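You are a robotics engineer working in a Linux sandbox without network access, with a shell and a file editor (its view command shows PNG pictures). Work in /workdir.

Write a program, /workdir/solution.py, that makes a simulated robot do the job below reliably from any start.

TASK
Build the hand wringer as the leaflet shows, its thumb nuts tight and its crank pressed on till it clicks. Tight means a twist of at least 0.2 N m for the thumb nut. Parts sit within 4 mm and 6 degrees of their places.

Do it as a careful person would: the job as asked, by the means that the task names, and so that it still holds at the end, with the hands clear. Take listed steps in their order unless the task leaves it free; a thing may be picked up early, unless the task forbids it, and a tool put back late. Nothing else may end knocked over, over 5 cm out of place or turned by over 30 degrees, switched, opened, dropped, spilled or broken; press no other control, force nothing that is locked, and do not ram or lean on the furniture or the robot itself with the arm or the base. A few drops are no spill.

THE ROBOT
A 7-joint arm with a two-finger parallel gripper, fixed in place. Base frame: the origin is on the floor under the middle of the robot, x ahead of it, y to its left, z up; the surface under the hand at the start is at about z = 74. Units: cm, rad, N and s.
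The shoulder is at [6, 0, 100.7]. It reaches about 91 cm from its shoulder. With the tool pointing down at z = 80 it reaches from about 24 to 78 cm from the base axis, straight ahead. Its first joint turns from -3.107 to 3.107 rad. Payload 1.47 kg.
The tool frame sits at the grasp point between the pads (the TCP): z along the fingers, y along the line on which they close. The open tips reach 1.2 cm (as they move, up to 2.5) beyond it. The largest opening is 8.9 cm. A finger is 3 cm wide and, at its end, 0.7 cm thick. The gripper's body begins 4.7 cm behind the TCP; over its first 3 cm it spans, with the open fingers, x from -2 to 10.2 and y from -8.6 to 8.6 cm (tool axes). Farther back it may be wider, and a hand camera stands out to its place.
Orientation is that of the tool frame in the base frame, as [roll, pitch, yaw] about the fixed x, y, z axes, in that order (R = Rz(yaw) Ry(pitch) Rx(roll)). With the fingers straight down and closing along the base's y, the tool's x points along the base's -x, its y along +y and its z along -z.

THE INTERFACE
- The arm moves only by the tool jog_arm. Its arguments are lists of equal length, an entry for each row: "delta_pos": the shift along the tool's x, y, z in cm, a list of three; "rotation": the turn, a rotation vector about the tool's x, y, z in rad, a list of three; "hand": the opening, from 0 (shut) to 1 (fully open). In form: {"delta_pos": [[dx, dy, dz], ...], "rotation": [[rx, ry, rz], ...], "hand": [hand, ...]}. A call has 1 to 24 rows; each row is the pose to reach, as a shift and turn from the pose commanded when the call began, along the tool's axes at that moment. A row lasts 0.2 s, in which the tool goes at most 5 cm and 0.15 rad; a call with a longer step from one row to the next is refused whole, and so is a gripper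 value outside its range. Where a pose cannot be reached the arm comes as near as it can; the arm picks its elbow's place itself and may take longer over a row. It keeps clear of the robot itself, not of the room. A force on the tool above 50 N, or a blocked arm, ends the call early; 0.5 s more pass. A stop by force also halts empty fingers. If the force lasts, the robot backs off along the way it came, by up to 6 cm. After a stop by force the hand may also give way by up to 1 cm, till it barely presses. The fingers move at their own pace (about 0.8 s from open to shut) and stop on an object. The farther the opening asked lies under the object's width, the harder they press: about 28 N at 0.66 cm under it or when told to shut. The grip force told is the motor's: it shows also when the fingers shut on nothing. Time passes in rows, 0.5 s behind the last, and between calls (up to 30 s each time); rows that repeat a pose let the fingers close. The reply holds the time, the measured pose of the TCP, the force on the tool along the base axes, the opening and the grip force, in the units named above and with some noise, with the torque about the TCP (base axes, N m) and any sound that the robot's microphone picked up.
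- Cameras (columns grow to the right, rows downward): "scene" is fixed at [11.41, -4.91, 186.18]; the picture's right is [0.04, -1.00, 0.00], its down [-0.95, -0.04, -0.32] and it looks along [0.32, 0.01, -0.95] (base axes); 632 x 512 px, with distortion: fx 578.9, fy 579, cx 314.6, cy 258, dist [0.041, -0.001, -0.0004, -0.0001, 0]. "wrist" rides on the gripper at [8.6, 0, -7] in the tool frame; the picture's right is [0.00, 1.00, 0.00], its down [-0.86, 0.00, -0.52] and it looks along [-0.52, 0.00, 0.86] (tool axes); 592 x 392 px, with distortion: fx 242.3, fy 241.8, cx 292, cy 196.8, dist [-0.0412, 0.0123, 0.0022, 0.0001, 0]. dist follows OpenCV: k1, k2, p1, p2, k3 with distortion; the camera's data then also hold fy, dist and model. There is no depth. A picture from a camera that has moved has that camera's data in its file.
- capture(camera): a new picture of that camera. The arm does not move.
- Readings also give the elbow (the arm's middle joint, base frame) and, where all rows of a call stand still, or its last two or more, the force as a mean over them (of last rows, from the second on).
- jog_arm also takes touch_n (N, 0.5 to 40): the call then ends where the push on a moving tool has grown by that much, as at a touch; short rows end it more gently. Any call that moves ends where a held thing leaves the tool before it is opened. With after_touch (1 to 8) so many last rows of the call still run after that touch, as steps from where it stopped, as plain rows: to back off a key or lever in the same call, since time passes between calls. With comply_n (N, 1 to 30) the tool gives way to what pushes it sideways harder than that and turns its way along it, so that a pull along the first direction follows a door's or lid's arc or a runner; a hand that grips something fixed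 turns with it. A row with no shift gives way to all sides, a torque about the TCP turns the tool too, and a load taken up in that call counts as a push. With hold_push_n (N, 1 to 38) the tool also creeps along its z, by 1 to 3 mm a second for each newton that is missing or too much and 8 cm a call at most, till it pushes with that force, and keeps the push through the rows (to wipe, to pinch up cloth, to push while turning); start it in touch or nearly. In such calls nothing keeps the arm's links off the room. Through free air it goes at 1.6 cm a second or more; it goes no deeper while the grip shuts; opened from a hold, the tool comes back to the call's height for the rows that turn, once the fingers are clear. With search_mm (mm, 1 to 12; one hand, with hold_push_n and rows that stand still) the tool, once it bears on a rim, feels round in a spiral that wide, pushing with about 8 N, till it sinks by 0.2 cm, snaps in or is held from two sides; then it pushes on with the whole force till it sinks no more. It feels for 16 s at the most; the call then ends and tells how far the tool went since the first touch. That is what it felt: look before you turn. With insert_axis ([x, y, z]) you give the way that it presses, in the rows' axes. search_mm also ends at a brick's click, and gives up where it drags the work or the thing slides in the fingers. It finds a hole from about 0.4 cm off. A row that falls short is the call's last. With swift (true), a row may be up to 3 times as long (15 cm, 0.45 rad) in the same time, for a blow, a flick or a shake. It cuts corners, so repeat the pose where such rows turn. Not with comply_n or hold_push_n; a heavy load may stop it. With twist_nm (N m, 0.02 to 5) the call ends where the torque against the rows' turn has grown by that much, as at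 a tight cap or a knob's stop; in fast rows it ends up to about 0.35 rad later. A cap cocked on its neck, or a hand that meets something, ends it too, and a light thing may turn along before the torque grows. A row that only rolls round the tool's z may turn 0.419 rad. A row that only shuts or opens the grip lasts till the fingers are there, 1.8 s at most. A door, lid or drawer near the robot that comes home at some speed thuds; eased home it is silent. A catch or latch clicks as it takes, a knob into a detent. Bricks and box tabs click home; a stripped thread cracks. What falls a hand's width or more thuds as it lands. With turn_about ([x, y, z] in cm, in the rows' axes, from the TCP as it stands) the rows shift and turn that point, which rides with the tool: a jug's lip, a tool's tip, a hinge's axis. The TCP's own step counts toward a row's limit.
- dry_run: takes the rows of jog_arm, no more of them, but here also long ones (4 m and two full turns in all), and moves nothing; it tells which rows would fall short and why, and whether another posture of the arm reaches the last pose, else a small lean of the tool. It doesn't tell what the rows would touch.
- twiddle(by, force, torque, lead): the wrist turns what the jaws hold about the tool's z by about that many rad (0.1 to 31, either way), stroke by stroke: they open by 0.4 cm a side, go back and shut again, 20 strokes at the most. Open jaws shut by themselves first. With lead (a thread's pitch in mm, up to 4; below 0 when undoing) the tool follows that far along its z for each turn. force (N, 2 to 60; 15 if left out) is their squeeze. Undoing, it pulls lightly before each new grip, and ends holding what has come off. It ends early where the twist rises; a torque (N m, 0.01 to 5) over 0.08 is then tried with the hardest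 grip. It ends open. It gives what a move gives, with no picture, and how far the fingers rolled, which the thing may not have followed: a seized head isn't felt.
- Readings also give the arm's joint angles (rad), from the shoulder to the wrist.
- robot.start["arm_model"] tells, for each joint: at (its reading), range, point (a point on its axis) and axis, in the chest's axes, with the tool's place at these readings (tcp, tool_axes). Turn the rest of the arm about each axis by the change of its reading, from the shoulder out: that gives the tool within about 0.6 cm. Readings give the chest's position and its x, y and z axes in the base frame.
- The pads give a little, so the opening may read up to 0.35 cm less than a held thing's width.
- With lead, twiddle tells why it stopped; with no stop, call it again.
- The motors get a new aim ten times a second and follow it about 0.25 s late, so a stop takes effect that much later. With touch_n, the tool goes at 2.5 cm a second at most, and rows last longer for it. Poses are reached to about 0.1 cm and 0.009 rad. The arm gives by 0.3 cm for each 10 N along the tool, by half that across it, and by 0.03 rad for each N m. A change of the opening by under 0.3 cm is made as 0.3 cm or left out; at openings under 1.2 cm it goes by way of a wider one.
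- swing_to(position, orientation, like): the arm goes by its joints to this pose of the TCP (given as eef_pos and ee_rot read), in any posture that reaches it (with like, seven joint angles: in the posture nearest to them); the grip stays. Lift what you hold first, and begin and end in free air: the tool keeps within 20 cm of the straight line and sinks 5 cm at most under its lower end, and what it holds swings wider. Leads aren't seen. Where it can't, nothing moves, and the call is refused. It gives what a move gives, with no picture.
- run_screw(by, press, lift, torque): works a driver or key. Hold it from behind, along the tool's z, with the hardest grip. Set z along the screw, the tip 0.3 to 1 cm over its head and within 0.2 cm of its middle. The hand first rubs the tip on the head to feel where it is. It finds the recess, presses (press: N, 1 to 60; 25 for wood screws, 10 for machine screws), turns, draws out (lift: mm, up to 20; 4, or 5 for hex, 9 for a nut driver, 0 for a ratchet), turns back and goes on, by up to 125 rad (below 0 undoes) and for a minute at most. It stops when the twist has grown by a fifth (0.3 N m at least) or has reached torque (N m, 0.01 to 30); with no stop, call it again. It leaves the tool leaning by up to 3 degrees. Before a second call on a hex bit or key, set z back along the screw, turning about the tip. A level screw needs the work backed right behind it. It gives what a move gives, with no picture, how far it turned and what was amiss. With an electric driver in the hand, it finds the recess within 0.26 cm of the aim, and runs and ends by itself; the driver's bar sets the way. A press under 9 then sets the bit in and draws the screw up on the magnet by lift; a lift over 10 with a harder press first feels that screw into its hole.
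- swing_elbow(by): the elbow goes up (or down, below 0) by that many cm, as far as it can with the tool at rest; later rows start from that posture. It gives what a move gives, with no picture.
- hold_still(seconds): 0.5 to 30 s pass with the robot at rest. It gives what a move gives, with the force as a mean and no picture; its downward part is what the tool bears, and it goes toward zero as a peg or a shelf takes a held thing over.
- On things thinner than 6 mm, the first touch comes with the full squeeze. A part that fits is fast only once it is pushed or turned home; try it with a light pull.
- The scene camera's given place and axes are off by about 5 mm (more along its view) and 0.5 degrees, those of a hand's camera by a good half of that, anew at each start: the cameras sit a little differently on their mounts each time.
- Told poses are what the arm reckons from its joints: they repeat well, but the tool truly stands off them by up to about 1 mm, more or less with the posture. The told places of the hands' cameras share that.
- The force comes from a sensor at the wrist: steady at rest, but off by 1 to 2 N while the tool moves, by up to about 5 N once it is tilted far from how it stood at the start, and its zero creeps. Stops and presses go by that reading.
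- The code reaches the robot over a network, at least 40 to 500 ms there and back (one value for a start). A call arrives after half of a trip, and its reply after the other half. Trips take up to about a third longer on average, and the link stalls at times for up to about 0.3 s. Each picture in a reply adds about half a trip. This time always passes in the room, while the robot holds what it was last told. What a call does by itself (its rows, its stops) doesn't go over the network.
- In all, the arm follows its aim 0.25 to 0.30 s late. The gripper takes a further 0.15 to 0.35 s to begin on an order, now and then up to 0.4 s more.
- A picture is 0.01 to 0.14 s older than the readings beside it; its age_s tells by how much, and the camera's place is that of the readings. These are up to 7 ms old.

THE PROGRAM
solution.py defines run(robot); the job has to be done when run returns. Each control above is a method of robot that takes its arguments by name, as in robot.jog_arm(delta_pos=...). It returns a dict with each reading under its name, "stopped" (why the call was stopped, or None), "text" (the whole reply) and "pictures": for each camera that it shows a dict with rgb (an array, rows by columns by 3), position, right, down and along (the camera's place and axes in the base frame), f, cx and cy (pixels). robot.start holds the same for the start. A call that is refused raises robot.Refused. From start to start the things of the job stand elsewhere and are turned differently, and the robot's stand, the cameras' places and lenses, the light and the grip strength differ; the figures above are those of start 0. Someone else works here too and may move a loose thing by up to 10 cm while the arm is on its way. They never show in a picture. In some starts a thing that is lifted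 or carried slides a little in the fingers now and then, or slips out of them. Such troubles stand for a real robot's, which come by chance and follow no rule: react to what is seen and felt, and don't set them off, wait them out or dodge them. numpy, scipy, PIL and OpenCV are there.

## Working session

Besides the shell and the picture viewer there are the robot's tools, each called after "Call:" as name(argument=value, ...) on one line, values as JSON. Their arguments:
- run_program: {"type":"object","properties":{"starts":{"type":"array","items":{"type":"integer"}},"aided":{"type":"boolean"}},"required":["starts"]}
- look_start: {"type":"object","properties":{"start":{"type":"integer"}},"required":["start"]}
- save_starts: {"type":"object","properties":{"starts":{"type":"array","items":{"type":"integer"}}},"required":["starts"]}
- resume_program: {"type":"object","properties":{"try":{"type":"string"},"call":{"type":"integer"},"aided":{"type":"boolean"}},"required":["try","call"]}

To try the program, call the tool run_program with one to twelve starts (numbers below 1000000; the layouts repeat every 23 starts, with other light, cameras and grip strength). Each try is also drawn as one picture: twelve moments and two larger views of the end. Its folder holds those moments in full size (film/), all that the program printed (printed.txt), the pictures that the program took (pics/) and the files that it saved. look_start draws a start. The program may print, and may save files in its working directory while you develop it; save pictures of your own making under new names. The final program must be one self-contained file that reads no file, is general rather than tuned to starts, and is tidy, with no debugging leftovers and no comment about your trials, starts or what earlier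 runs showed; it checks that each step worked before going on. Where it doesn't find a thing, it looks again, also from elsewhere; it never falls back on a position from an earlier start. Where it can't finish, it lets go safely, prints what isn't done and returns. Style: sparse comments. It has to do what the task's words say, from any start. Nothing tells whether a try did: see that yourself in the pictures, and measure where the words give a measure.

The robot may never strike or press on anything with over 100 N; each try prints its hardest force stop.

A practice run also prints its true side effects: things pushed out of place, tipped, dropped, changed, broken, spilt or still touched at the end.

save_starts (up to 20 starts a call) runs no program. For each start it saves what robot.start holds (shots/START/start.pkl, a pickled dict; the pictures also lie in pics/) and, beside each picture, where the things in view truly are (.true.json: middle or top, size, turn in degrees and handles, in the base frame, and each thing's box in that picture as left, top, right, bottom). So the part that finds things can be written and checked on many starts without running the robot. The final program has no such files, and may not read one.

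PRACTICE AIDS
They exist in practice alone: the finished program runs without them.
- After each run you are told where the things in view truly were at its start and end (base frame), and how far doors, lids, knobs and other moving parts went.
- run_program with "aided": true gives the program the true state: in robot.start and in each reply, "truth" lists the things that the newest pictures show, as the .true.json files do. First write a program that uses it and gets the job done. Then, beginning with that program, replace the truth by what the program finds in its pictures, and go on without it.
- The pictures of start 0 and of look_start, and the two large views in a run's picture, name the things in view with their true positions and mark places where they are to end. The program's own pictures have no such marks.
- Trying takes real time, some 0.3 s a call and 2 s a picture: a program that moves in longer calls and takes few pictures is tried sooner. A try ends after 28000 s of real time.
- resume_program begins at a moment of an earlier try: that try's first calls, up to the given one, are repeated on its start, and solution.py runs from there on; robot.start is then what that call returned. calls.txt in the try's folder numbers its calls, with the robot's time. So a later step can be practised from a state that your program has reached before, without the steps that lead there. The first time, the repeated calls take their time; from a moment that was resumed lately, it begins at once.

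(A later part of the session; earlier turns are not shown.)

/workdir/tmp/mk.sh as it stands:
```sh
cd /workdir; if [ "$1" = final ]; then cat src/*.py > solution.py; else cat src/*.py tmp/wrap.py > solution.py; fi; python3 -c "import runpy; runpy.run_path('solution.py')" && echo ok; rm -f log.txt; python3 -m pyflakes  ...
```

View /workdir/runs/042_start78217/film.png

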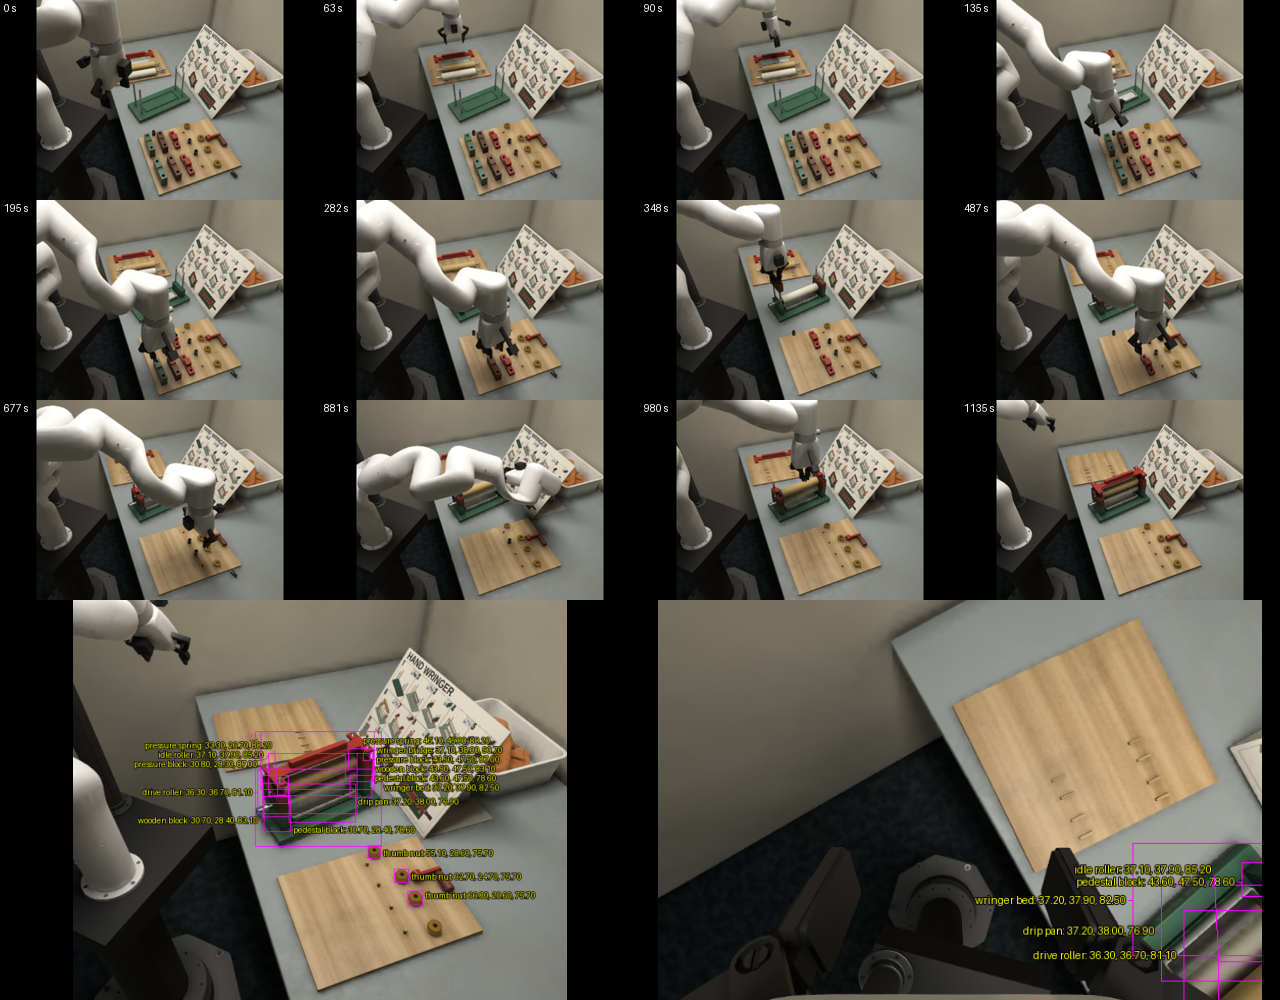

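View /workdir/runs/042_start96621/film.png

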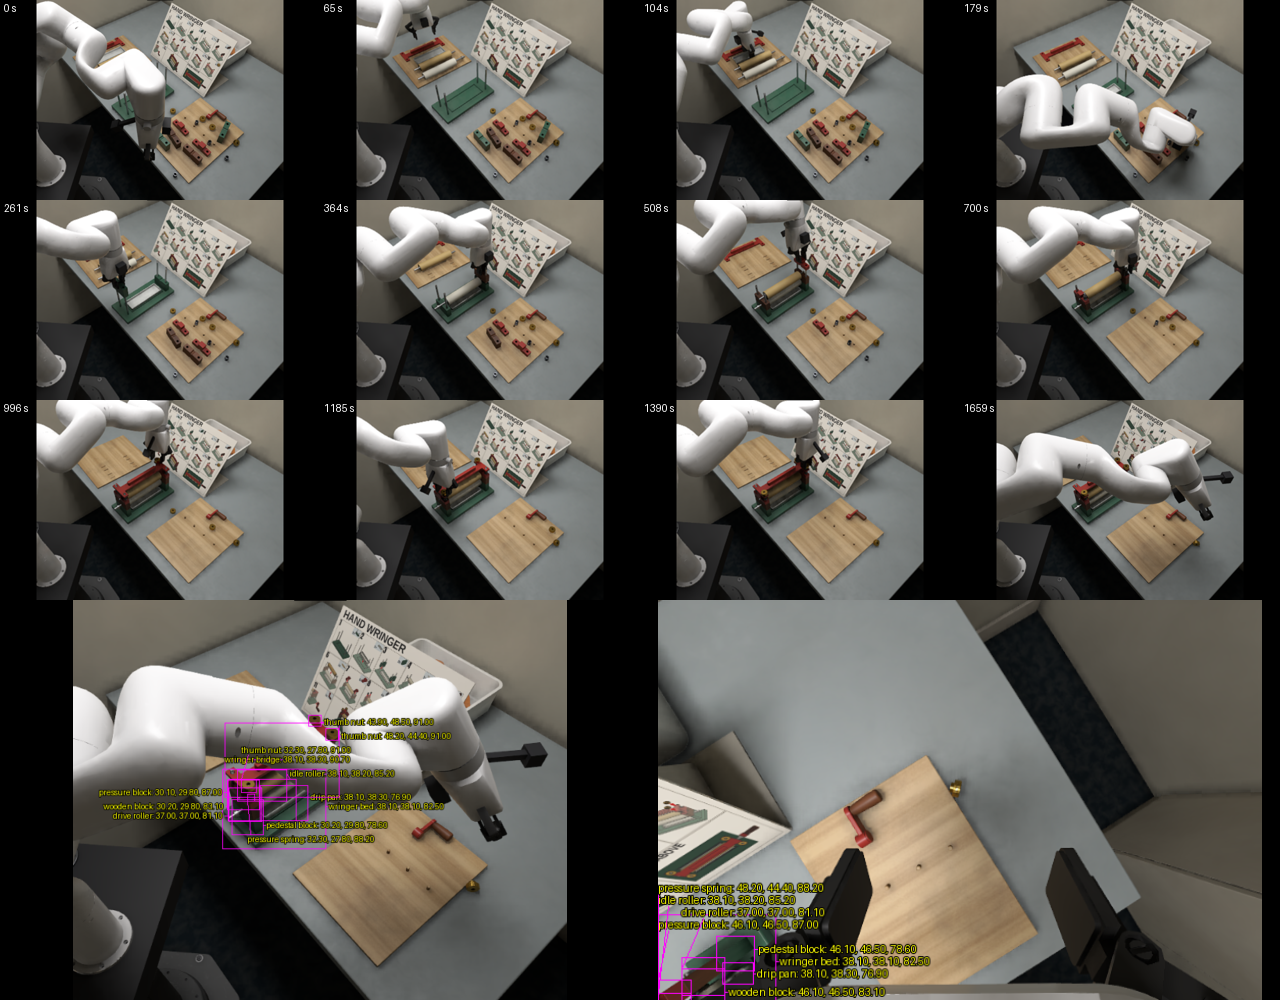

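View /workdir/runs/042_start101222/film.png

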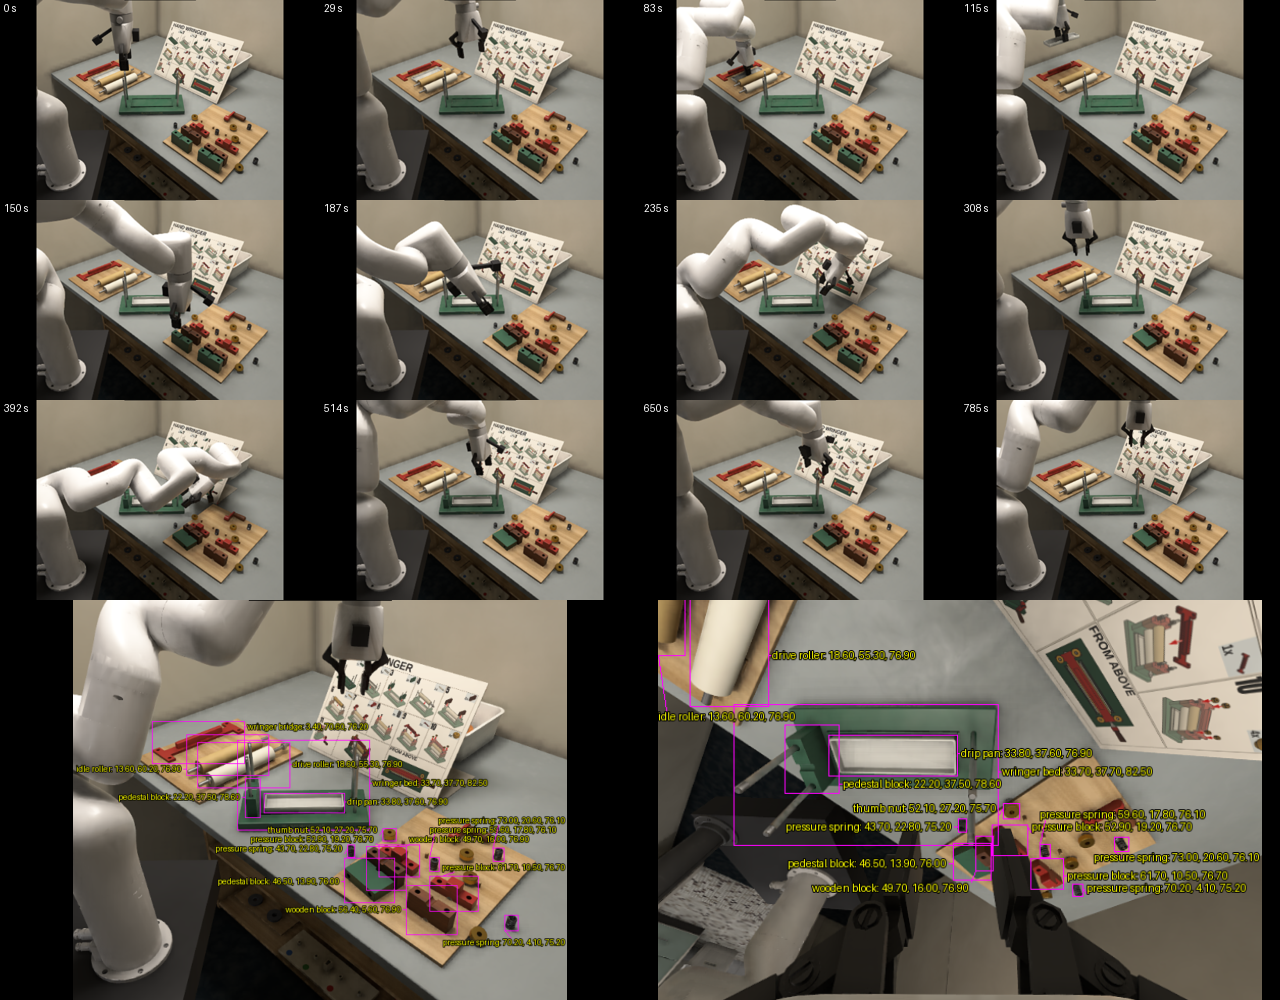

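```bash
cd /workdir && bash tmp/mk.sh && cat tmp/sm.sh tmp/lg.sh tmp/dev.py
```

```text
ok
# compact summary of the newest runs of the given starts
for n in "$@"; do f=$(ls /workdir/runs/*_start$n/log.txt | tail -1); echo "== $n (layout $((n%23)))  $(tail -1 $f)  $(grep -c '^step done' $f) steps"
awk '/^STEP/{s=$2" "$3" @"$NF; p=0} /!!|lower False|start_thread False|press_on False|check_seat False|check_load False|confirm False|> search|> look_around|> set_down|> wiggle|> settle_b|tighten .False|look None|Traceback|Error|thud/{ if(!p){print " "s; p=1}; sub(/ cpu[0-9]+$/,""); gsub(/  +/," "); print "   " substr($0,1,140)}' $f; done
# lg.sh start from_call to_call
f=$(ls /workdir/runs/*_start$1/log.txt | tail -1)
awk -v a=$2 -v b=$3 '{ if (match($0,/^ *\.[0-9]+ /)) { s=$1; sub(/\./,"",s); c=s+0 } if (c>=a && c<=b) print }' $f | sed "s/ cpu[0-9]*\$//; s/seen True //; s/ tilt 0.0\$//; s/  */ /g; s/jog_a/j/; s/{'touch_n': \([0-9]*\)}/T\1/; s/, / /g; s/'//g" | cut -c1-${4:-190}
import glob,json,pickle,sys,re,time,os
MODS=sorted(glob.glob('/workdir/src/*.py'))
for _m in MODS: exec(compile(open(_m).read(),_m,'exec'))
np.set_printoptions(precision=2,suppress=True,linewidth=170)
RUNS=sorted(glob.glob('/workdir/runs/01[56]_start*'),key=lambda d:int(d.split('start')[1]))
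def rundir(n): return [d for d in RUNS if d.endswith('start%d'%n)][0]
def T_of(r): return pose(r['eef_pos'], Rotation.from_euler('xyz', r['ee_rot']).as_matrix())
def load(d):
    D=pickle.load(open(d+'/data.pkl','rb')); fs=sorted(glob.glob(d+'/pics/*_wrist.png'))[1:]
    shift=np.array(D['start']['wrist']['position'])-apply(T_of(D['start']),CAMERA); mount=np.eye(4); views=[]
    for r,f in zip(D['rec'],fs):
        v=View(dict(r['pic'],rgb=cv2.imread(f)[:,:,::-1]),mount,shift); v.tag=r['tag']; v.w=r['w']; v.hide_hand(r['w'])
        views.append(v)
    return D,views,mount
NAMES={'wringer bed':BED,'drip pan':PAN,'pedestal block':PEDESTAL,'wooden block':WOOD,'pressure block':PRESSURE,'drive roller':DRIVE,'idle roller':IDLE,'wringer bridge':BRIDGE,'pressure spring':SPRING,'thumb nut':NUT}
def draw(v,things,sc=2,others=None):
    im=cv2.resize(v.rgb[:,:,::-1].astype(np.uint8),None,fx=sc,fy=sc,interpolation=cv2.INTER_CUBIC)
    cs,_=cv2.findContours(cv2.resize(v.free.astype(np.uint8),None,fx=sc,fy=sc),cv2.RETR_LIST,cv2.CHAIN_APPROX_NONE); cv2.drawContours(im,cs,-1,(255,255,0),1)
    for t in things:
        p,_=t.kind.edges(apply(inv(t.T),v.eye)); X=apply(t.T,p); ok=apply(inv(v.T),X)[:,2]>2
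        for o in things: ok&=o.entry(X,v.eye-X,-.06)>1
        for u in v.project(X[ok]): cv2.circle(im,tuple(int(x) for x in (u+.5)*sc-.5),1 if sc>2 else 0,(255,0,255) if t.kind.colours[0]!='red' else (255,255,0),-1)
    return im
def prep(n):
    d=rundir(n); D,views,mount=load(d); tone=table_tone(views[:5])
    for v in views: v.colours=colour_maps(v.rgb,tone)
    return d,D,views,mount
def truth_err(D,t):
    c=[(np.linalg.norm(np.array(s['centre'])-t.middle),s) for s in D['seen'] if NAMES.get(s['name']) is t.kind]
    return min(c,key=lambda x:x[0]) if c else (9,None)
def tilt(t): return math.degrees(math.acos(np.clip(t.T[2,2],-1,1)))
KN={k.name:k for k in PARTS+SCENERY+[BED]}
def finger_view(views):
    v=copy.copy(views[0]); v.rgb=np.sort([x.rgb for x in views],axis=0)[-2]; v.free=np.ones_like(v.free); return v
def crop(v,things,t,sc=4,size=(130,95),at=None):
    im=draw(v,things,sc); u=v.project(t.middle if at is None else apply(t.T,at))*sc
    return cv2.getRectSubPix(im,(size[0]*sc,size[1]*sc),tuple(map(float,u)))
```

Call:
run_program(starts=[78217,96621,101222], aided=true)

```text
start 78217: the program ran to its end; ended at 1957 s after 686 calls; force stops 0; side effects: none; picture: runs/043_start78217/film.png
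truly, at the start (base frame, cm): wringer bed middle [37.2, 37.9, 82.5], turned 56.0 degrees; drip pan middle [9.6, 63.6, 75.7], turned 42.0 degrees; pedestal block middle [45.1, 11.5, 77.4], turned 43.0 degrees; wooden block middle [49.0, 15.3, 76.9], turned 43.0 degrees; pressure block middle [52.9, 19.2, 76.7], turned 43.0 degrees; pedestal block middle [53.9, 2.7, 77.4], turned 47.0 degrees; wooden block middle [57.8, 6.6, 76.9], turned 47.0 degrees; pressure block middle [61.7, 10.5, 76.7], turned 47.0 degrees; drive roller middle [18.7, 53.5, 76.9], turned -48.0 degrees; idle roller middle [14.0, 58.7, 76.9], turned -48.0 degrees; wringer bridge middle [4.3, 69.6, 76.2], turned 42.0 degrees; pressure spring middle [43.4, 18.7, 76.1], turned 52.0 degrees; pressure spring middle [58.9, 21.0, 76.1], turned -45.0 degrees; pressure spring middle [63.0, 16.9, 76.1], turned -45.0 degrees; pressure spring middle [78.6, 14.8, 74.7], turned -121.0 degrees; thumb nut middle [55.1, 28.6, 75.7], turned -84.0 degrees
truly, at the end (base frame, cm): wringer bed middle [37.2, 37.9, 82.5], turned 56.0 degrees; drip pan middle [37.1, 37.9, 76.9], turned 56.0 degrees; pedestal block middle [43.6, 47.5, 78.6], turned -124.0 degrees; wooden block middle [43.6, 47.5, 83.1], turned -124.0 degrees; pressure block middle [30.8, 28.3, 87.0], turned 56.0 degrees; pedestal block middle [30.9, 28.3, 78.6], turned -124.0 degrees; wooden block middle [30.8, 28.3, 83.1], turned -124.0 degrees; pressure block middle [43.6, 47.5, 87.0], turned 56.0 degrees; drive roller middle [36.4, 36.6, 81.1], turned 146.0 degrees; idle roller middle [37.2, 37.9, 85.2], turned -34.0 degrees; wringer bridge middle [37.1, 37.9, 90.7], turned 56.0 degrees; pressure spring middle [41.1, 49.1, 88.2], turned 58.0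 degrees; pressure spring middle [46.1, 45.8, 88.2], turned -168.0 degrees; pressure spring middle [28.3, 30.0, 88.2], turned -138.0 degrees; pressure spring middle [33.3, 26.7, 88.2], turned -17.0 degrees; thumb nut middle [28.3, 30.0, 91.0], turned 177.0 degrees

start 96621: the program ran to its end; ended at 2013 s after 817 calls; force stops 0; side effects: none; picture: runs/043_start96621/film.png
truly, at the start (base frame, cm): wringer bed middle [38.1, 38.1, 82.5], turned -134.0 degrees; drip pan middle [14.9, 67.2, 75.7], turned 43.0 degrees; pedestal block middle [48.6, 15.0, 77.4], turned 43.0 degrees; wooden block middle [53.5, 16.9, 76.9], turned -147.0 degrees; pressure block middle [56.4, 22.8, 76.7], turned 43.0 degrees; pedestal block middle [74.6, 21.2, 77.4], turned 155.0 degrees; wooden block middle [61.3, 10.1, 76.9], turned 47.0 degrees; pressure block middle [65.2, 14.0, 76.7], turned 47.0 degrees; idle roller middle [19.4, 62.3, 76.9], turned -47.0 degrees; wringer bridge middle [9.5, 73.1, 76.2], turned 43.0 degrees; pressure spring middle [54.9, 1.8, 75.2], turned 176.0 degrees; pressure spring middle [68.5, 16.3, 76.1], turned -87.0 degrees; pressure spring middle [63.4, 25.8, 76.1], turned 88.0 degrees; pressure spring middle [75.2, 10.5, 75.2], turned 90.0 degrees; thumb nut middle [52.6, 32.1, 74.8], turned 142.0 degrees; thumb nut middle [66.2, 28.3, 75.7], turned -45.0 degrees
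truly, at the end (base frame, cm): wringer bed middle [38.1, 38.2, 82.5], turned -134.0 degrees; drip pan middle [38.1, 38.3, 76.9], turned 46.0 degrees; pedestal block middle [30.1, 29.9, 78.6], turned -134.0 degrees; wooden block middle [30.0, 29.9, 83.1], turned 46.0 degrees; pressure block middle [30.1, 29.9, 87.0], turned -134.0 degrees; pedestal block middle [46.0, 46.5, 78.6], turned 46.0 degrees; wooden block middle [46.0, 46.6, 83.1], turned -134.0 degrees; pressure block middle [46.0, 46.6, 87.0], turned -134.0 degrees; drive roller middle [36.9, 37.1, 81.1], turned 136.0 degrees; idle roller middle [38.0, 38.3, 85.2], turned -44.0 degrees; wringer bridge middle [38.1, 38.2, 90.7], turned 46.0 degrees; pressure spring middle [48.2, 44.4, 88.2], turned -91.0 degrees; pressure spring middle [32.3, 27.9, 88.2], turned 79.0 degrees; thumb nut middle [32.3, 27.8, 91.0], turned 28.0 degrees; thumb nut middle [43.9, 48.5, 91.0], turned -23.0 degrees; thumb nut middle [43.8, 48.5, 92.6], turned 99.0 degrees
Not done (the thumb nut is nowhere to be seen): thumb nut, crank

start 101222: the program ran to its end; ended at 2250 s after 781 calls; force stops 0; side effects: none; picture: runs/043_start101222/film.png
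truly, at the start (base frame, cm): wringer bed middle [33.7, 37.7, 82.5], turned -179.0 degrees; drip pan middle [9.0, 64.9, 75.7], turned 44.0 degrees; pedestal block middle [45.1, 11.5, 77.4], turned 43.0 degrees; wooden block middle [49.0, 15.4, 76.9], turned 43.0 degrees; pressure block middle [52.9, 19.2, 76.7], turned 43.0 degrees; pedestal block middle [53.9, 2.7, 77.4], turned 47.0 degrees; wooden block middle [56.4, 5.6, 76.9], turned 44.0 degrees; pressure block middle [61.7, 10.5, 76.7], turned 47.0 degrees; drive roller middle [18.6, 55.3, 76.9], turned -46.0 degrees; idle roller middle [13.6, 60.2, 76.9], turned -46.0 degrees; wringer bridge middle [3.4, 70.6, 76.2], turned 44.0 degrees; pressure spring middle [43.7, 22.8, 75.2], turned 179.0 degrees; pressure spring middle [59.6, 17.8, 76.1], turned 109.0 degrees; pressure spring middle [73.0, 20.6, 76.1], turned 127.0 degrees; pressure spring middle [70.2, 4.1, 75.2], turned 24.0 degrees; thumb nut middle [52.1, 27.2, 75.7], turned 54.0 degrees
truly, at the end (base frame, cm): wringer bed middle [33.7, 37.5, 82.5], turned -179.0 degrees; drip pan middle [33.8, 37.4, 76.9], turned 1.0 degrees; pedestal block middle [22.3, 37.4, 78.6], turned -179.0 degrees; wooden block middle [45.3, 37.7, 83.1], turned -179.0 degrees; pressure block middle [45.3, 37.7, 87.0], turned -179.0 degrees; pedestal block middle [45.3, 37.7, 78.6], turned -179.0 degrees; wooden block middle [22.2, 37.4, 83.1], turned -179.0 degrees; pressure block middle [22.2, 37.4, 87.0], turned -180.0 degrees; drive roller middle [35.3, 37.6, 81.1], turned -89.0 degrees; idle roller middle [33.9, 37.5, 85.2], turned -89.0 degrees; wringer bridge middle [33.8, 37.5, 90.7], turned 1.0 degrees; pressure spring middle [22.3, 34.3, 88.2], turned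 -54.0 degrees; pressure spring middle [45.3, 34.6, 88.2], turned 123.0 degrees; pressure spring middle [45.3, 40.7, 88.2], turned -173.0 degrees; pressure spring middle [22.2, 40.3, 88.2], turned 73.0 degrees; thumb nut middle [45.2, 40.7, 91.0], turned 33.0 degrees
```

```bash
cd /workdir && bash tmp/sm.sh 78217 96621 101222
```

```text
== 78217 (layout 17)  END real 3840 cpu 198 rss 274  19 steps
 pedestal block @81
    > wiggle
 wooden block @130
    !! pick Trouble the wooden block was not gripped
 wooden block @168
    look None
 spring [11.5 @301
    > wiggle
    > wiggle
 bridge [ @403
    > wiggle
    > wiggle
    > wiggle
    > wiggle
    lower False left [-0.12 -0.21 0.65]
    > wiggle
    > wiggle
== 96621 (layout 21)  END real 3451 cpu 277 rss 236  17 steps
 wooden block @154
    > wiggle
    > wiggle
    > wiggle
 pressure block @235
    !! pick Lost the pressure block slipped out of the fingers
    > look_around pressure block
 spring [-11.5 @281
    .297 swing t660 [47.99, 46.34, 97.29] F [-1.3, 1.8, 0.6] [-0.18, -0.12, 0.02] w 0.0 thud the held thing left the tool; the commanded pose i
    !! mount Lost the spring slipped out of the fingers
    > look_around spring
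    > wiggle
 spring [-11.5 @381
    confirm False seen True s0.05 d[-0. 0.04 -0.01] a[ 0.01 0. -0. ] terr [ 0.49 -6.35 -0.15] tilt 0.0
    !! pick Trouble the spring has been moved
 spring [11.5 @413
    look None
 thumb nut @467
    !! start_thread Lost the thumb nut slipped out of the fingers
    > look_around thumb nut
    > search 
    start_thread False left [0.01 0.06 2.21]
    !! mount Trouble the thumb nut has slid in the fingers
    > set_down
    start_thread False left [0.1 0.01 2.23]
    start_thread False left [0.11 0.04 2.16]
    start_thread False left [0.13 0.05 2.21]
    !! mount Trouble the thumb nut has slid in the fingers
    > set_down
    start_thread False left [0.08 0.07 2.22]
 thumb nut @678
    > set_down
 thumb nut @739
    > search 
    > search 
    > search 
    > search 
    > search 
    > search 
    > search 
    > search 
    !! search Trouble the thumb nut is nowhere to be seen
    > search 
    !! search Trouble the thumb nut is nowhere to be seen
    > search 
    !! search Trouble the thumb nut is nowhere to be seen
    > search 
    !! search Trouble the thumb nut is nowhere to be seen
    > search 
    !! search Trouble the thumb nut is nowhere to be seen
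    > search 
    !! search Trouble the thumb nut is nowhere to be seen
    > search 
    !! search Trouble the thumb nut is nowhere to be seen
    > search 
    !! search Trouble the thumb nut is nowhere to be seen
    > search 
    !! search Trouble the thumb nut is nowhere to be seen
    > search 
    !! search Trouble the thumb nut is nowhere to be seen
   !! step Failure the thumb nut is nowhere to be seen
== 101222 (layout 22)  END real 4025 cpu 190 rss 235  19 steps
 pressure block @233
    .250 jog_a 7 [ 0.15 -0.05 -15. ] t542 [52.89, 19.19, 94.7] F [-0.7, 0.1, 0.0] [-0.03, -0.1, 0.0] w 0.0 thud row 5: the held thing left the 
    !! mount Lost the pressure block slipped out of the fingers
    > look_around pressure block
 bridge [ @389
    > wiggle
 thumb nut @528
    !! mount Lost the thumb nut slipped out of the fingers
    > look_around thumb nut
 crank [15.1 @619
    !! mount Trouble the crank has slid in the fingers
    > set_down
    !! mount Trouble the crank has slid in the fingers
    > set_down
    press_on False left [-0.33 -0.02 -0.58]
```

```bash
cd /workdir && cat src/k_plan.py
```

```text
Take = collections.namedtuple("Take", "cost grasp width opening")
Put = collections.namedtuple("Put", "cost goal drop opening away")
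# A pose for a part, the heights from which it may be let go, and the hand's way in and out as shifts from there.
Goal = collections.namedtuple("Goal", "cost pose drops way")
THREADED = (PEDESTAL, WOOD, PRESSURE, SPRING, BRIDGE)
STAND_OFF = 2.5
LEANS = [sign * lean for lean in (0, 12, 21, 30, 37, 45, 60) for sign in (1, -1)][1:]
PAD = np.array([(x, 0.0, -z) for x in np.arange(-1.3, 1.31, 0.2) for z in np.arange(0.15, 2.8, 0.2)])


def closings(thing, grip):
    """The directions, in the part's axes, along which the fingers may close, each with the way down."""
    kind, up = thing.kind, thing.T[2, :3]
    if grip.across is not None:
        lines = [s * np.eye(3)[grip.across] for s in (1, -1)]
        downs = np.vstack([np.eye(3), -np.eye(3)])
        return [(y, downs[(downs @ up + 9 * np.abs(downs @ y)).argmin()]) for y in lines if abs(y @ up) < 0.45]
    axis = np.eye(3)[kind.axis]
    if abs(axis @ up) > 0.7:
        down = -axis * np.sign(axis @ up)
        return [(flat(a), down) for a in np.radians(np.arange(0, 360, 15))]
    y = unit(np.cross(axis, up))
    return [(s * y, unit(np.cross(axis, y))) for s in (1, -1)]


def hold_cost(kind, grasp, width):
    """How poor a grip is: by the pads' area on the part and their distance from its middle."""
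    X = apply(grasp, PAD + [0, 0, tip(width)])
    gaps = np.array([kind.distance(X + s * width / 2 * grasp[:3, 1]) for s in (-1, 1)])
    touch = gaps < (0.04 + gaps.min(1, keepdims=True))
    if gaps.min() < -0.2 or gaps.min(1).max() > 0.15 or touch.sum(1).min() < 5:
        return np.inf
    lever = np.linalg.norm(np.mean([X[t].mean(0) for t in touch], axis=0) - kind.middle)
    return 12 / touch.sum(1).min() + (0.12 * lever if kind.radius < 8 else 0.0)


def lean_cost(down):
    return (np.arccos(np.clip(down, -1, 1)) / 0.8) ** 2


def strain(q):
    """The cost of a far-rolled wrist, a stretched or folded elbow and a shoulder that leans back."""
    excess = [abs(q[6]) - 1.9, abs(q[6]) - 2.76, 0.95 - q[3], 0.62 - q[3], q[3] - 3.0, -0.6 - q[1]]
    return np.maximum(0, excess) @ [0.4, 5.0, 1.0, 10.0, 10.0, 3.0]


def grasps(thing):
    """All ways to grip the thing as it lies: (cost, tool pose in its axes, width), cheapest first."""
    kind, up, found = thing.kind, thing.T[2, :3], []
    floor = (kind.hull @ up).min() + 0.25
    for grip in kind.grips:
        for (y, down), lean in itertools.product(closings(thing, grip), LEANS):
            z = turn(y * math.radians(lean)) @ down
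            x = np.cross(y, z)
            for spot, (i, side), depth in itertools.product(grip.spots, enumerate(grip.sideways), grip.deeper):
                point = np.array(spot) + side * x + depth * z
                point = point + unit(up - y * (up @ y)) * max(0.0, floor - point @ up + 1.5 * abs(x @ up))
                grasp = pose(point - z * tip(grip.width), np.c_[x, y, z])
                cost = hold_cost(kind, grasp, grip.width) + lean_cost(-z @ up) + 0.15 * (i > 0) + 2 * abs(y @ up)
                if cost < np.inf and -z @ up > 0.4:
                    found.append((cost + grip.cost, grasp, grip.width))
    return sorted(found, key=lambda f: f[0])


def centred(grasp, slack=0.25):
    """Whether the tool's axis is the part's, as it must be to screw a nut on."""
    return grasp[2, 2] < -0.997 and np.linalg.norm(apply(inv(grasp), UP)[:2]) < slack


def suits(kind, grasp):
    """Whether a part that is held like this can be fitted: the crank is pressed on by hub and handle together."""
    return centred(grasp) if kind is NUT else kind is not CRANK or abs(grasp[2, 1]) > 0.9


def variants(kind, T):
    """All poses in which the part looks as it does at T."""
    angles = np.radians(range(0, 360, 15))
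    turns = [np.eye(3)] if kind.axis is None else [turn(np.eye(3)[kind.axis] * a) for a in angles]
    pivot = kind.middle if kind.axis != 0 else np.zeros(3)
    return [T @ pose(pivot - R @ pivot, R) for R in (twin @ spin for twin in kind.twins for spin in turns)]


def rise_for(kind, seat):
    """How far over its seat a part is clear of the rods."""
    return 6.0 if kind is CRANK else ROD_TOP + 1.0 - seat[2, 3] - kind.hull[:, 2].min()


def upward(height):
    return np.linspace(0, height, int(height / 1.7) + 2)[:, None] * UP


def clear_of(thing, T, width):
    """How far over the gripping pose T the fingers are well clear of the thing."""
    return max(5.0, apply(thing.T, thing.kind.hull)[:, 2].max() + 2.5 - apply(T, (0, 0, tip(width)))[2])


def flips(kind, R):
    """How many quarter turns a part with axes R lacks to stand as it does in the wringer."""
    if kind.axis == 0 or kind is CRANK:
        return round(abs(R[2, 0]))
    return round(math.acos(np.clip(max(R[2] @ twin[2] for twin in kind.twins), -1, 1)) / (math.pi / 2))


class Planner:
    """Chooses how to take a part and how to put it down."""

    def __init__(self, arm, world):
        self.arm, self.world, self.snags, self.postures = arm, world, [], {}

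    def posture(self, T):
        cell = 1.5 if np.linalg.norm(T[:3, 3] - self.arm.kin.shoulder) < 67 else 0.2
        key = np.rint(T[:3] * [30, 30, 30, 1] / cell).astype(int).tobytes(), cell
        if key not in self.postures:
            self.postures[key] = self.arm.kin.stretch(T)
        return self.postures[key]

    def way_in(self, T, width, way, thing, taking):
        """The cost of coming along `way` to T and closing or opening there, and the opening for it."""
        least = -0.3 if taking else 0.1
        shut = self.world.clearance(placed(moved(T, way[0]), hand_balls(round(width, 1))), [thing], 0.6)
        best, opening = -1.0, None
        for extra in (1.4, 0.7, 0.5) if shut > least else ():
            trial = round(min(OPEN, width + extra), 1)
            balls = np.vstack([placed(moved(T, shift), hand_balls(trial)) for shift in way])
            gap = min(shut, self.world.clearance(balls, [] if taking else [thing], 0.6))
            if gap > best + 0.02:
                best, opening = gap, trial
            if gap >= min(shut, extra / 2 - 0.1, 0.35):
                break
        squeeze = 10 * max(0.0, 0.12 - best) * (1 + len(self.snags))
        return (2.5 * (0.6 - best) + squeeze if best > least else np.inf), opening

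    def reach_cost(self, T, way, thing):
        """How awkward T and the end of its way are for the arm; poses like those that failed cost more."""
        q = self.posture(T)
        if q is None or self.world.clearance(self.arm.kin.links(q), [thing], 1.5) < 1.5:
            return np.inf
        joints = [q] + [self.posture(moved(T, shift)) for shift in way[[way[:, 2].argmax(), -1]]]
        if any(p is None for p in joints):
            return np.inf
        snags = sum(all(np.less(apart(T, snag), (1.2, 0.25))) for snag in self.snags)
        return np.abs(q) @ [0, 0, 0.3, 0, 0.2, 0, 0.15] + max(map(strain, joints)) + 1.5 * snags

    def put(self, thing, grasp, width, goals, bound=np.inf):
        """The best way to one of the goals with this grasp; None if there is none."""
        P = np.array([goal.pose for goal in goals]).reshape(-1, 4, 4) @ grasp
        costs = np.array([goal.cost for goal in goals]) + 0.6 * lean_cost(-P[:, 2, 2])
        costs[P[:, 2, 2] > -0.25] = np.inf
        balls = hand_balls(round(width, 1))
        lowest = (P[:, 2, :3] @ balls[:, :3].T - balls[:, 3]).min(1) + P[:, 2, 3]
        best = None
        for i in np.argsort(costs):
            for drop in goals[i].drops:
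                cost = costs[i] + 0.7 * drop
                if cost >= bound or lowest[i] + drop < TABLE + 0.1:
                    continue
                way = np.maximum(goals[i].way, (-np.inf, -np.inf, drop))
                tight, opening = self.way_in(P[i], width, way, thing, False)
                if cost + tight < bound:
                    cost += tight + self.reach_cost(P[i], way, thing)
                    if cost < bound:
                        best, bound = Put(cost, goals[i].pose, drop, opening, way[-1]), cost - 0.1
                    break
        return best

    def plan(self, thing, goals, fitting):
        """The best way to take the thing to one of the goals, as (Take, Put); None if there is none."""
        best, bound = None, 12.0 if fitting else 20.0
        for cost, grasp, width in grasps(thing):
            if cost >= bound:
                break
            if fitting and not suits(thing.kind, grasp):
                continue
            T = thing.T @ grasp
            way = upward(clear_of(thing, T, width))
            tight, opening = self.way_in(T, width, way, thing, True)
            cost += tight + (self.reach_cost(T, way, thing) if cost + tight < bound else 0.0)
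            put = self.put(thing, grasp, width, goals, bound - cost) if cost < bound else None
            if put:
                best, bound = (Take(cost, grasp, width, opening), put), cost + put.cost - 0.1
            elif best:
                # The longer the search goes on, the more another plan has to gain.
                bound -= 0.008 if cost < bound else 0.002
        return best

    def seat_goals(self, kind, seat):
        """The ways for a part to sit at its seat, which is given in the bed's axes."""
        T = self.world.of(BED)[0].T @ seat
        rise = rise_for(kind, seat)
        if kind is not CRANK:
            drops = [d for d in (0, 0.4, 0.8, 1.5, 2.5, 4.5) if d == 0 or (kind in THREADED and d < rise - 2.5)]
            return [Goal(0.0, V, drops, upward(rise)) for V in variants(kind, T)]
        way_in = np.vstack([STAND_OFF / 2 * T[:3, 0], upward(rise) + STAND_OFF * T[:3, 0]])
        others, goals = [t for t in self.world.things if t.kind in (CRANK, DRIVE)], []
        for angle, side in itertools.product((1.57, 1.25, 1.9, 0.95, 2.2), (1, -1)):
            V = T @ pose(R=rx(side * angle))
            if self.world.clearance(specks(np.vstack(apply(V, kind.skin) + way_in[:, None])), others) > 0:
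                way_out = upward(rise)[:, 2:] * side * V[:3, 1]
                goals.append(Goal(float(angle > 1.6), V, [0], np.vstack([way_out[:1], way_in, way_out])))
        return goals

    def handle_grip(self, crank):
        """The best tool pose for closing on the handle of the hanging crank; None if there is none."""
        options, way = [], upward(8)
        for yaw, lean, tilt in itertools.product((0, math.pi), (0, -0.2, -0.4, 0.15), (0, 0.35, -0.35)):
            R = rx(tilt) @ ry(-lean) @ downward(yaw)
            T = crank.T @ pose(np.array([4.9, 0, -4.6]) + R[:, 2] * (0.6 - tip(2.0)), R)
            tight = max(self.way_in(T, width, way, crank, True)[0] for width in (2.1, 6.6))
            options.append((tight + self.reach_cost(T, way, crank) + abs(tilt) + 0.5 * abs(lean), T))
        cost, T = min(options, key=lambda option: option[0])
        return T if cost < np.inf else None

    def drag(self, pan):
        """Where closed fingers go into the pan and how they move to give it room; None if it has enough."""
        def room(shift):
            T = moved(pan.T, shift * across)
            return self.world.clearance(np.vstack([placed(T @ grasp, hand_balls(7.0)), placed(T, rim)]), [pan], 0.3)

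        across, rim = unit(pan.T[:3, 1] * [1, 1, 0]), specks(PAN.points * [1, 1, 0] + 0.6 * UP)
        for _, grasp, _ in grasps(pan):
            T = moved(pan.T @ grasp, 0.4 * UP)
            shift = max(np.arange(-2.4, 2.5, 0.3), key=lambda s: room(s) - 0.02 * abs(s))
            stroke = across * (shift + 1.9 * np.sign(shift))
            if self.reach_cost(T, np.vstack([upward(5), stroke]), pan) < np.inf:
                return (T, stroke) if room(shift) > room(0) + 0.2 else None
        return None

    def clutter(self, thing):
        """Points on everything else that stands on the boards or near them."""
        return np.vstack([apply(t.T, t.kind.studs if t.kind in BOARDS else t.kind.skin)
                          for t in self.world.things if t is not thing])

    def free_spots(self, thing, clutter):
        """The roomiest places for setting a part down: on the boards, or on the table between them and the bed."""
        bases, radius = [t for t in self.world.things if t.kind in BOARDS + [BED]], thing.kind.radius
        area = cv2.convexHull(np.vstack([apply(t.T, t.kind.hull)[:, :2] for t in bases]).astype(np.float32))
        xy = np.array([p for p in itertools.product(range(-90, 90, 2), repeat=2)
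                       if cv2.pointPolygonTest(area, p, True) > 0], float)
        out = np.min([base.beyond(xy) for base in bases], axis=0)
        X = np.c_[xy, TABLE + BOARD * (out < 0)][(out > radius + 0.5) | (out < -4)]
        room = np.linalg.norm(X[:, None, :2] - clutter[:, :2], axis=2).min(1).clip(0, radius + 8)
        far = np.abs(np.linalg.norm((X - self.arm.kin.shoulder)[:, :2], axis=1) - 50)
        merit, spots = room - 0.25 * far - 0.5 * np.maximum(0, far - 14) - 2 * (X[:, 2] == TABLE), []
        for snag in self.snags:
            merit -= 5 * (np.linalg.norm(X[:, :2] - snag[:2, 3], axis=1) < 7)
        for i in np.argsort(-merit):
            if room[i] > min(radius + 1, 5) and all(np.linalg.norm(X[i] - s) > 7 for s in spots):
                spots.append(X[i])
        return spots[:3]

    def rest_goals(self, thing):
        """Ways to set a part down in the open: upright, or else lying with its top free and towards the robot."""
        kind, clutter, goals = thing.kind, self.clutter(thing), []
        for (rank, spot), rest, yaw in itertools.product(enumerate(self.free_spots(thing, clutter)), kind.rests,
                                                         np.radians(range(0, 360, 45))):
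            out = heading(spot - self.arm.kin.shoulder)
            T = kind.resting(rz(out + yaw) @ rest, spot, spot[2])
            if Thing(kind, T).distance(clutter).min() > 1.0:
                left, cost = flips(kind, rest), 0.3 * rank
                if left:
                    top = min((T[:3, :3] @ twin[:, 2] for twin in kind.twins), key=lambda top: top @ flat(out))
                    hand = np.array([[*(spot + f * (top + UP)), 6] for f in (9, 14)])
                    cost += 5 + 2 * top @ flat(out) + 6 * (left >= flips(kind, thing.T[:3, :3]))
                    cost += 3 * (self.world.clearance(hand, [thing]) < 0)
                upright = kind.axis is not None and abs(rest[2, kind.axis]) > 0.9
                goals += [Goal(cost, V, (0, 0.4, 0.8), upward(4)) for V in variants(kind, T)[::24 if upright else 1]]
        return goals

    def relocation(self, thing):
        """A plan for setting a part down elsewhere; if there is one, one that brings it nearer to upright."""
        goals, left = self.rest_goals(thing), flips(thing.kind, thing.T[:3, :3])
        better = [goal for goal in goals if flips(thing.kind, goal.pose[:3, :3]) < left]
        return (better and self.plan(thing, better, fitting=False)) or self.plan(thing, goals, fitting=False)
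```

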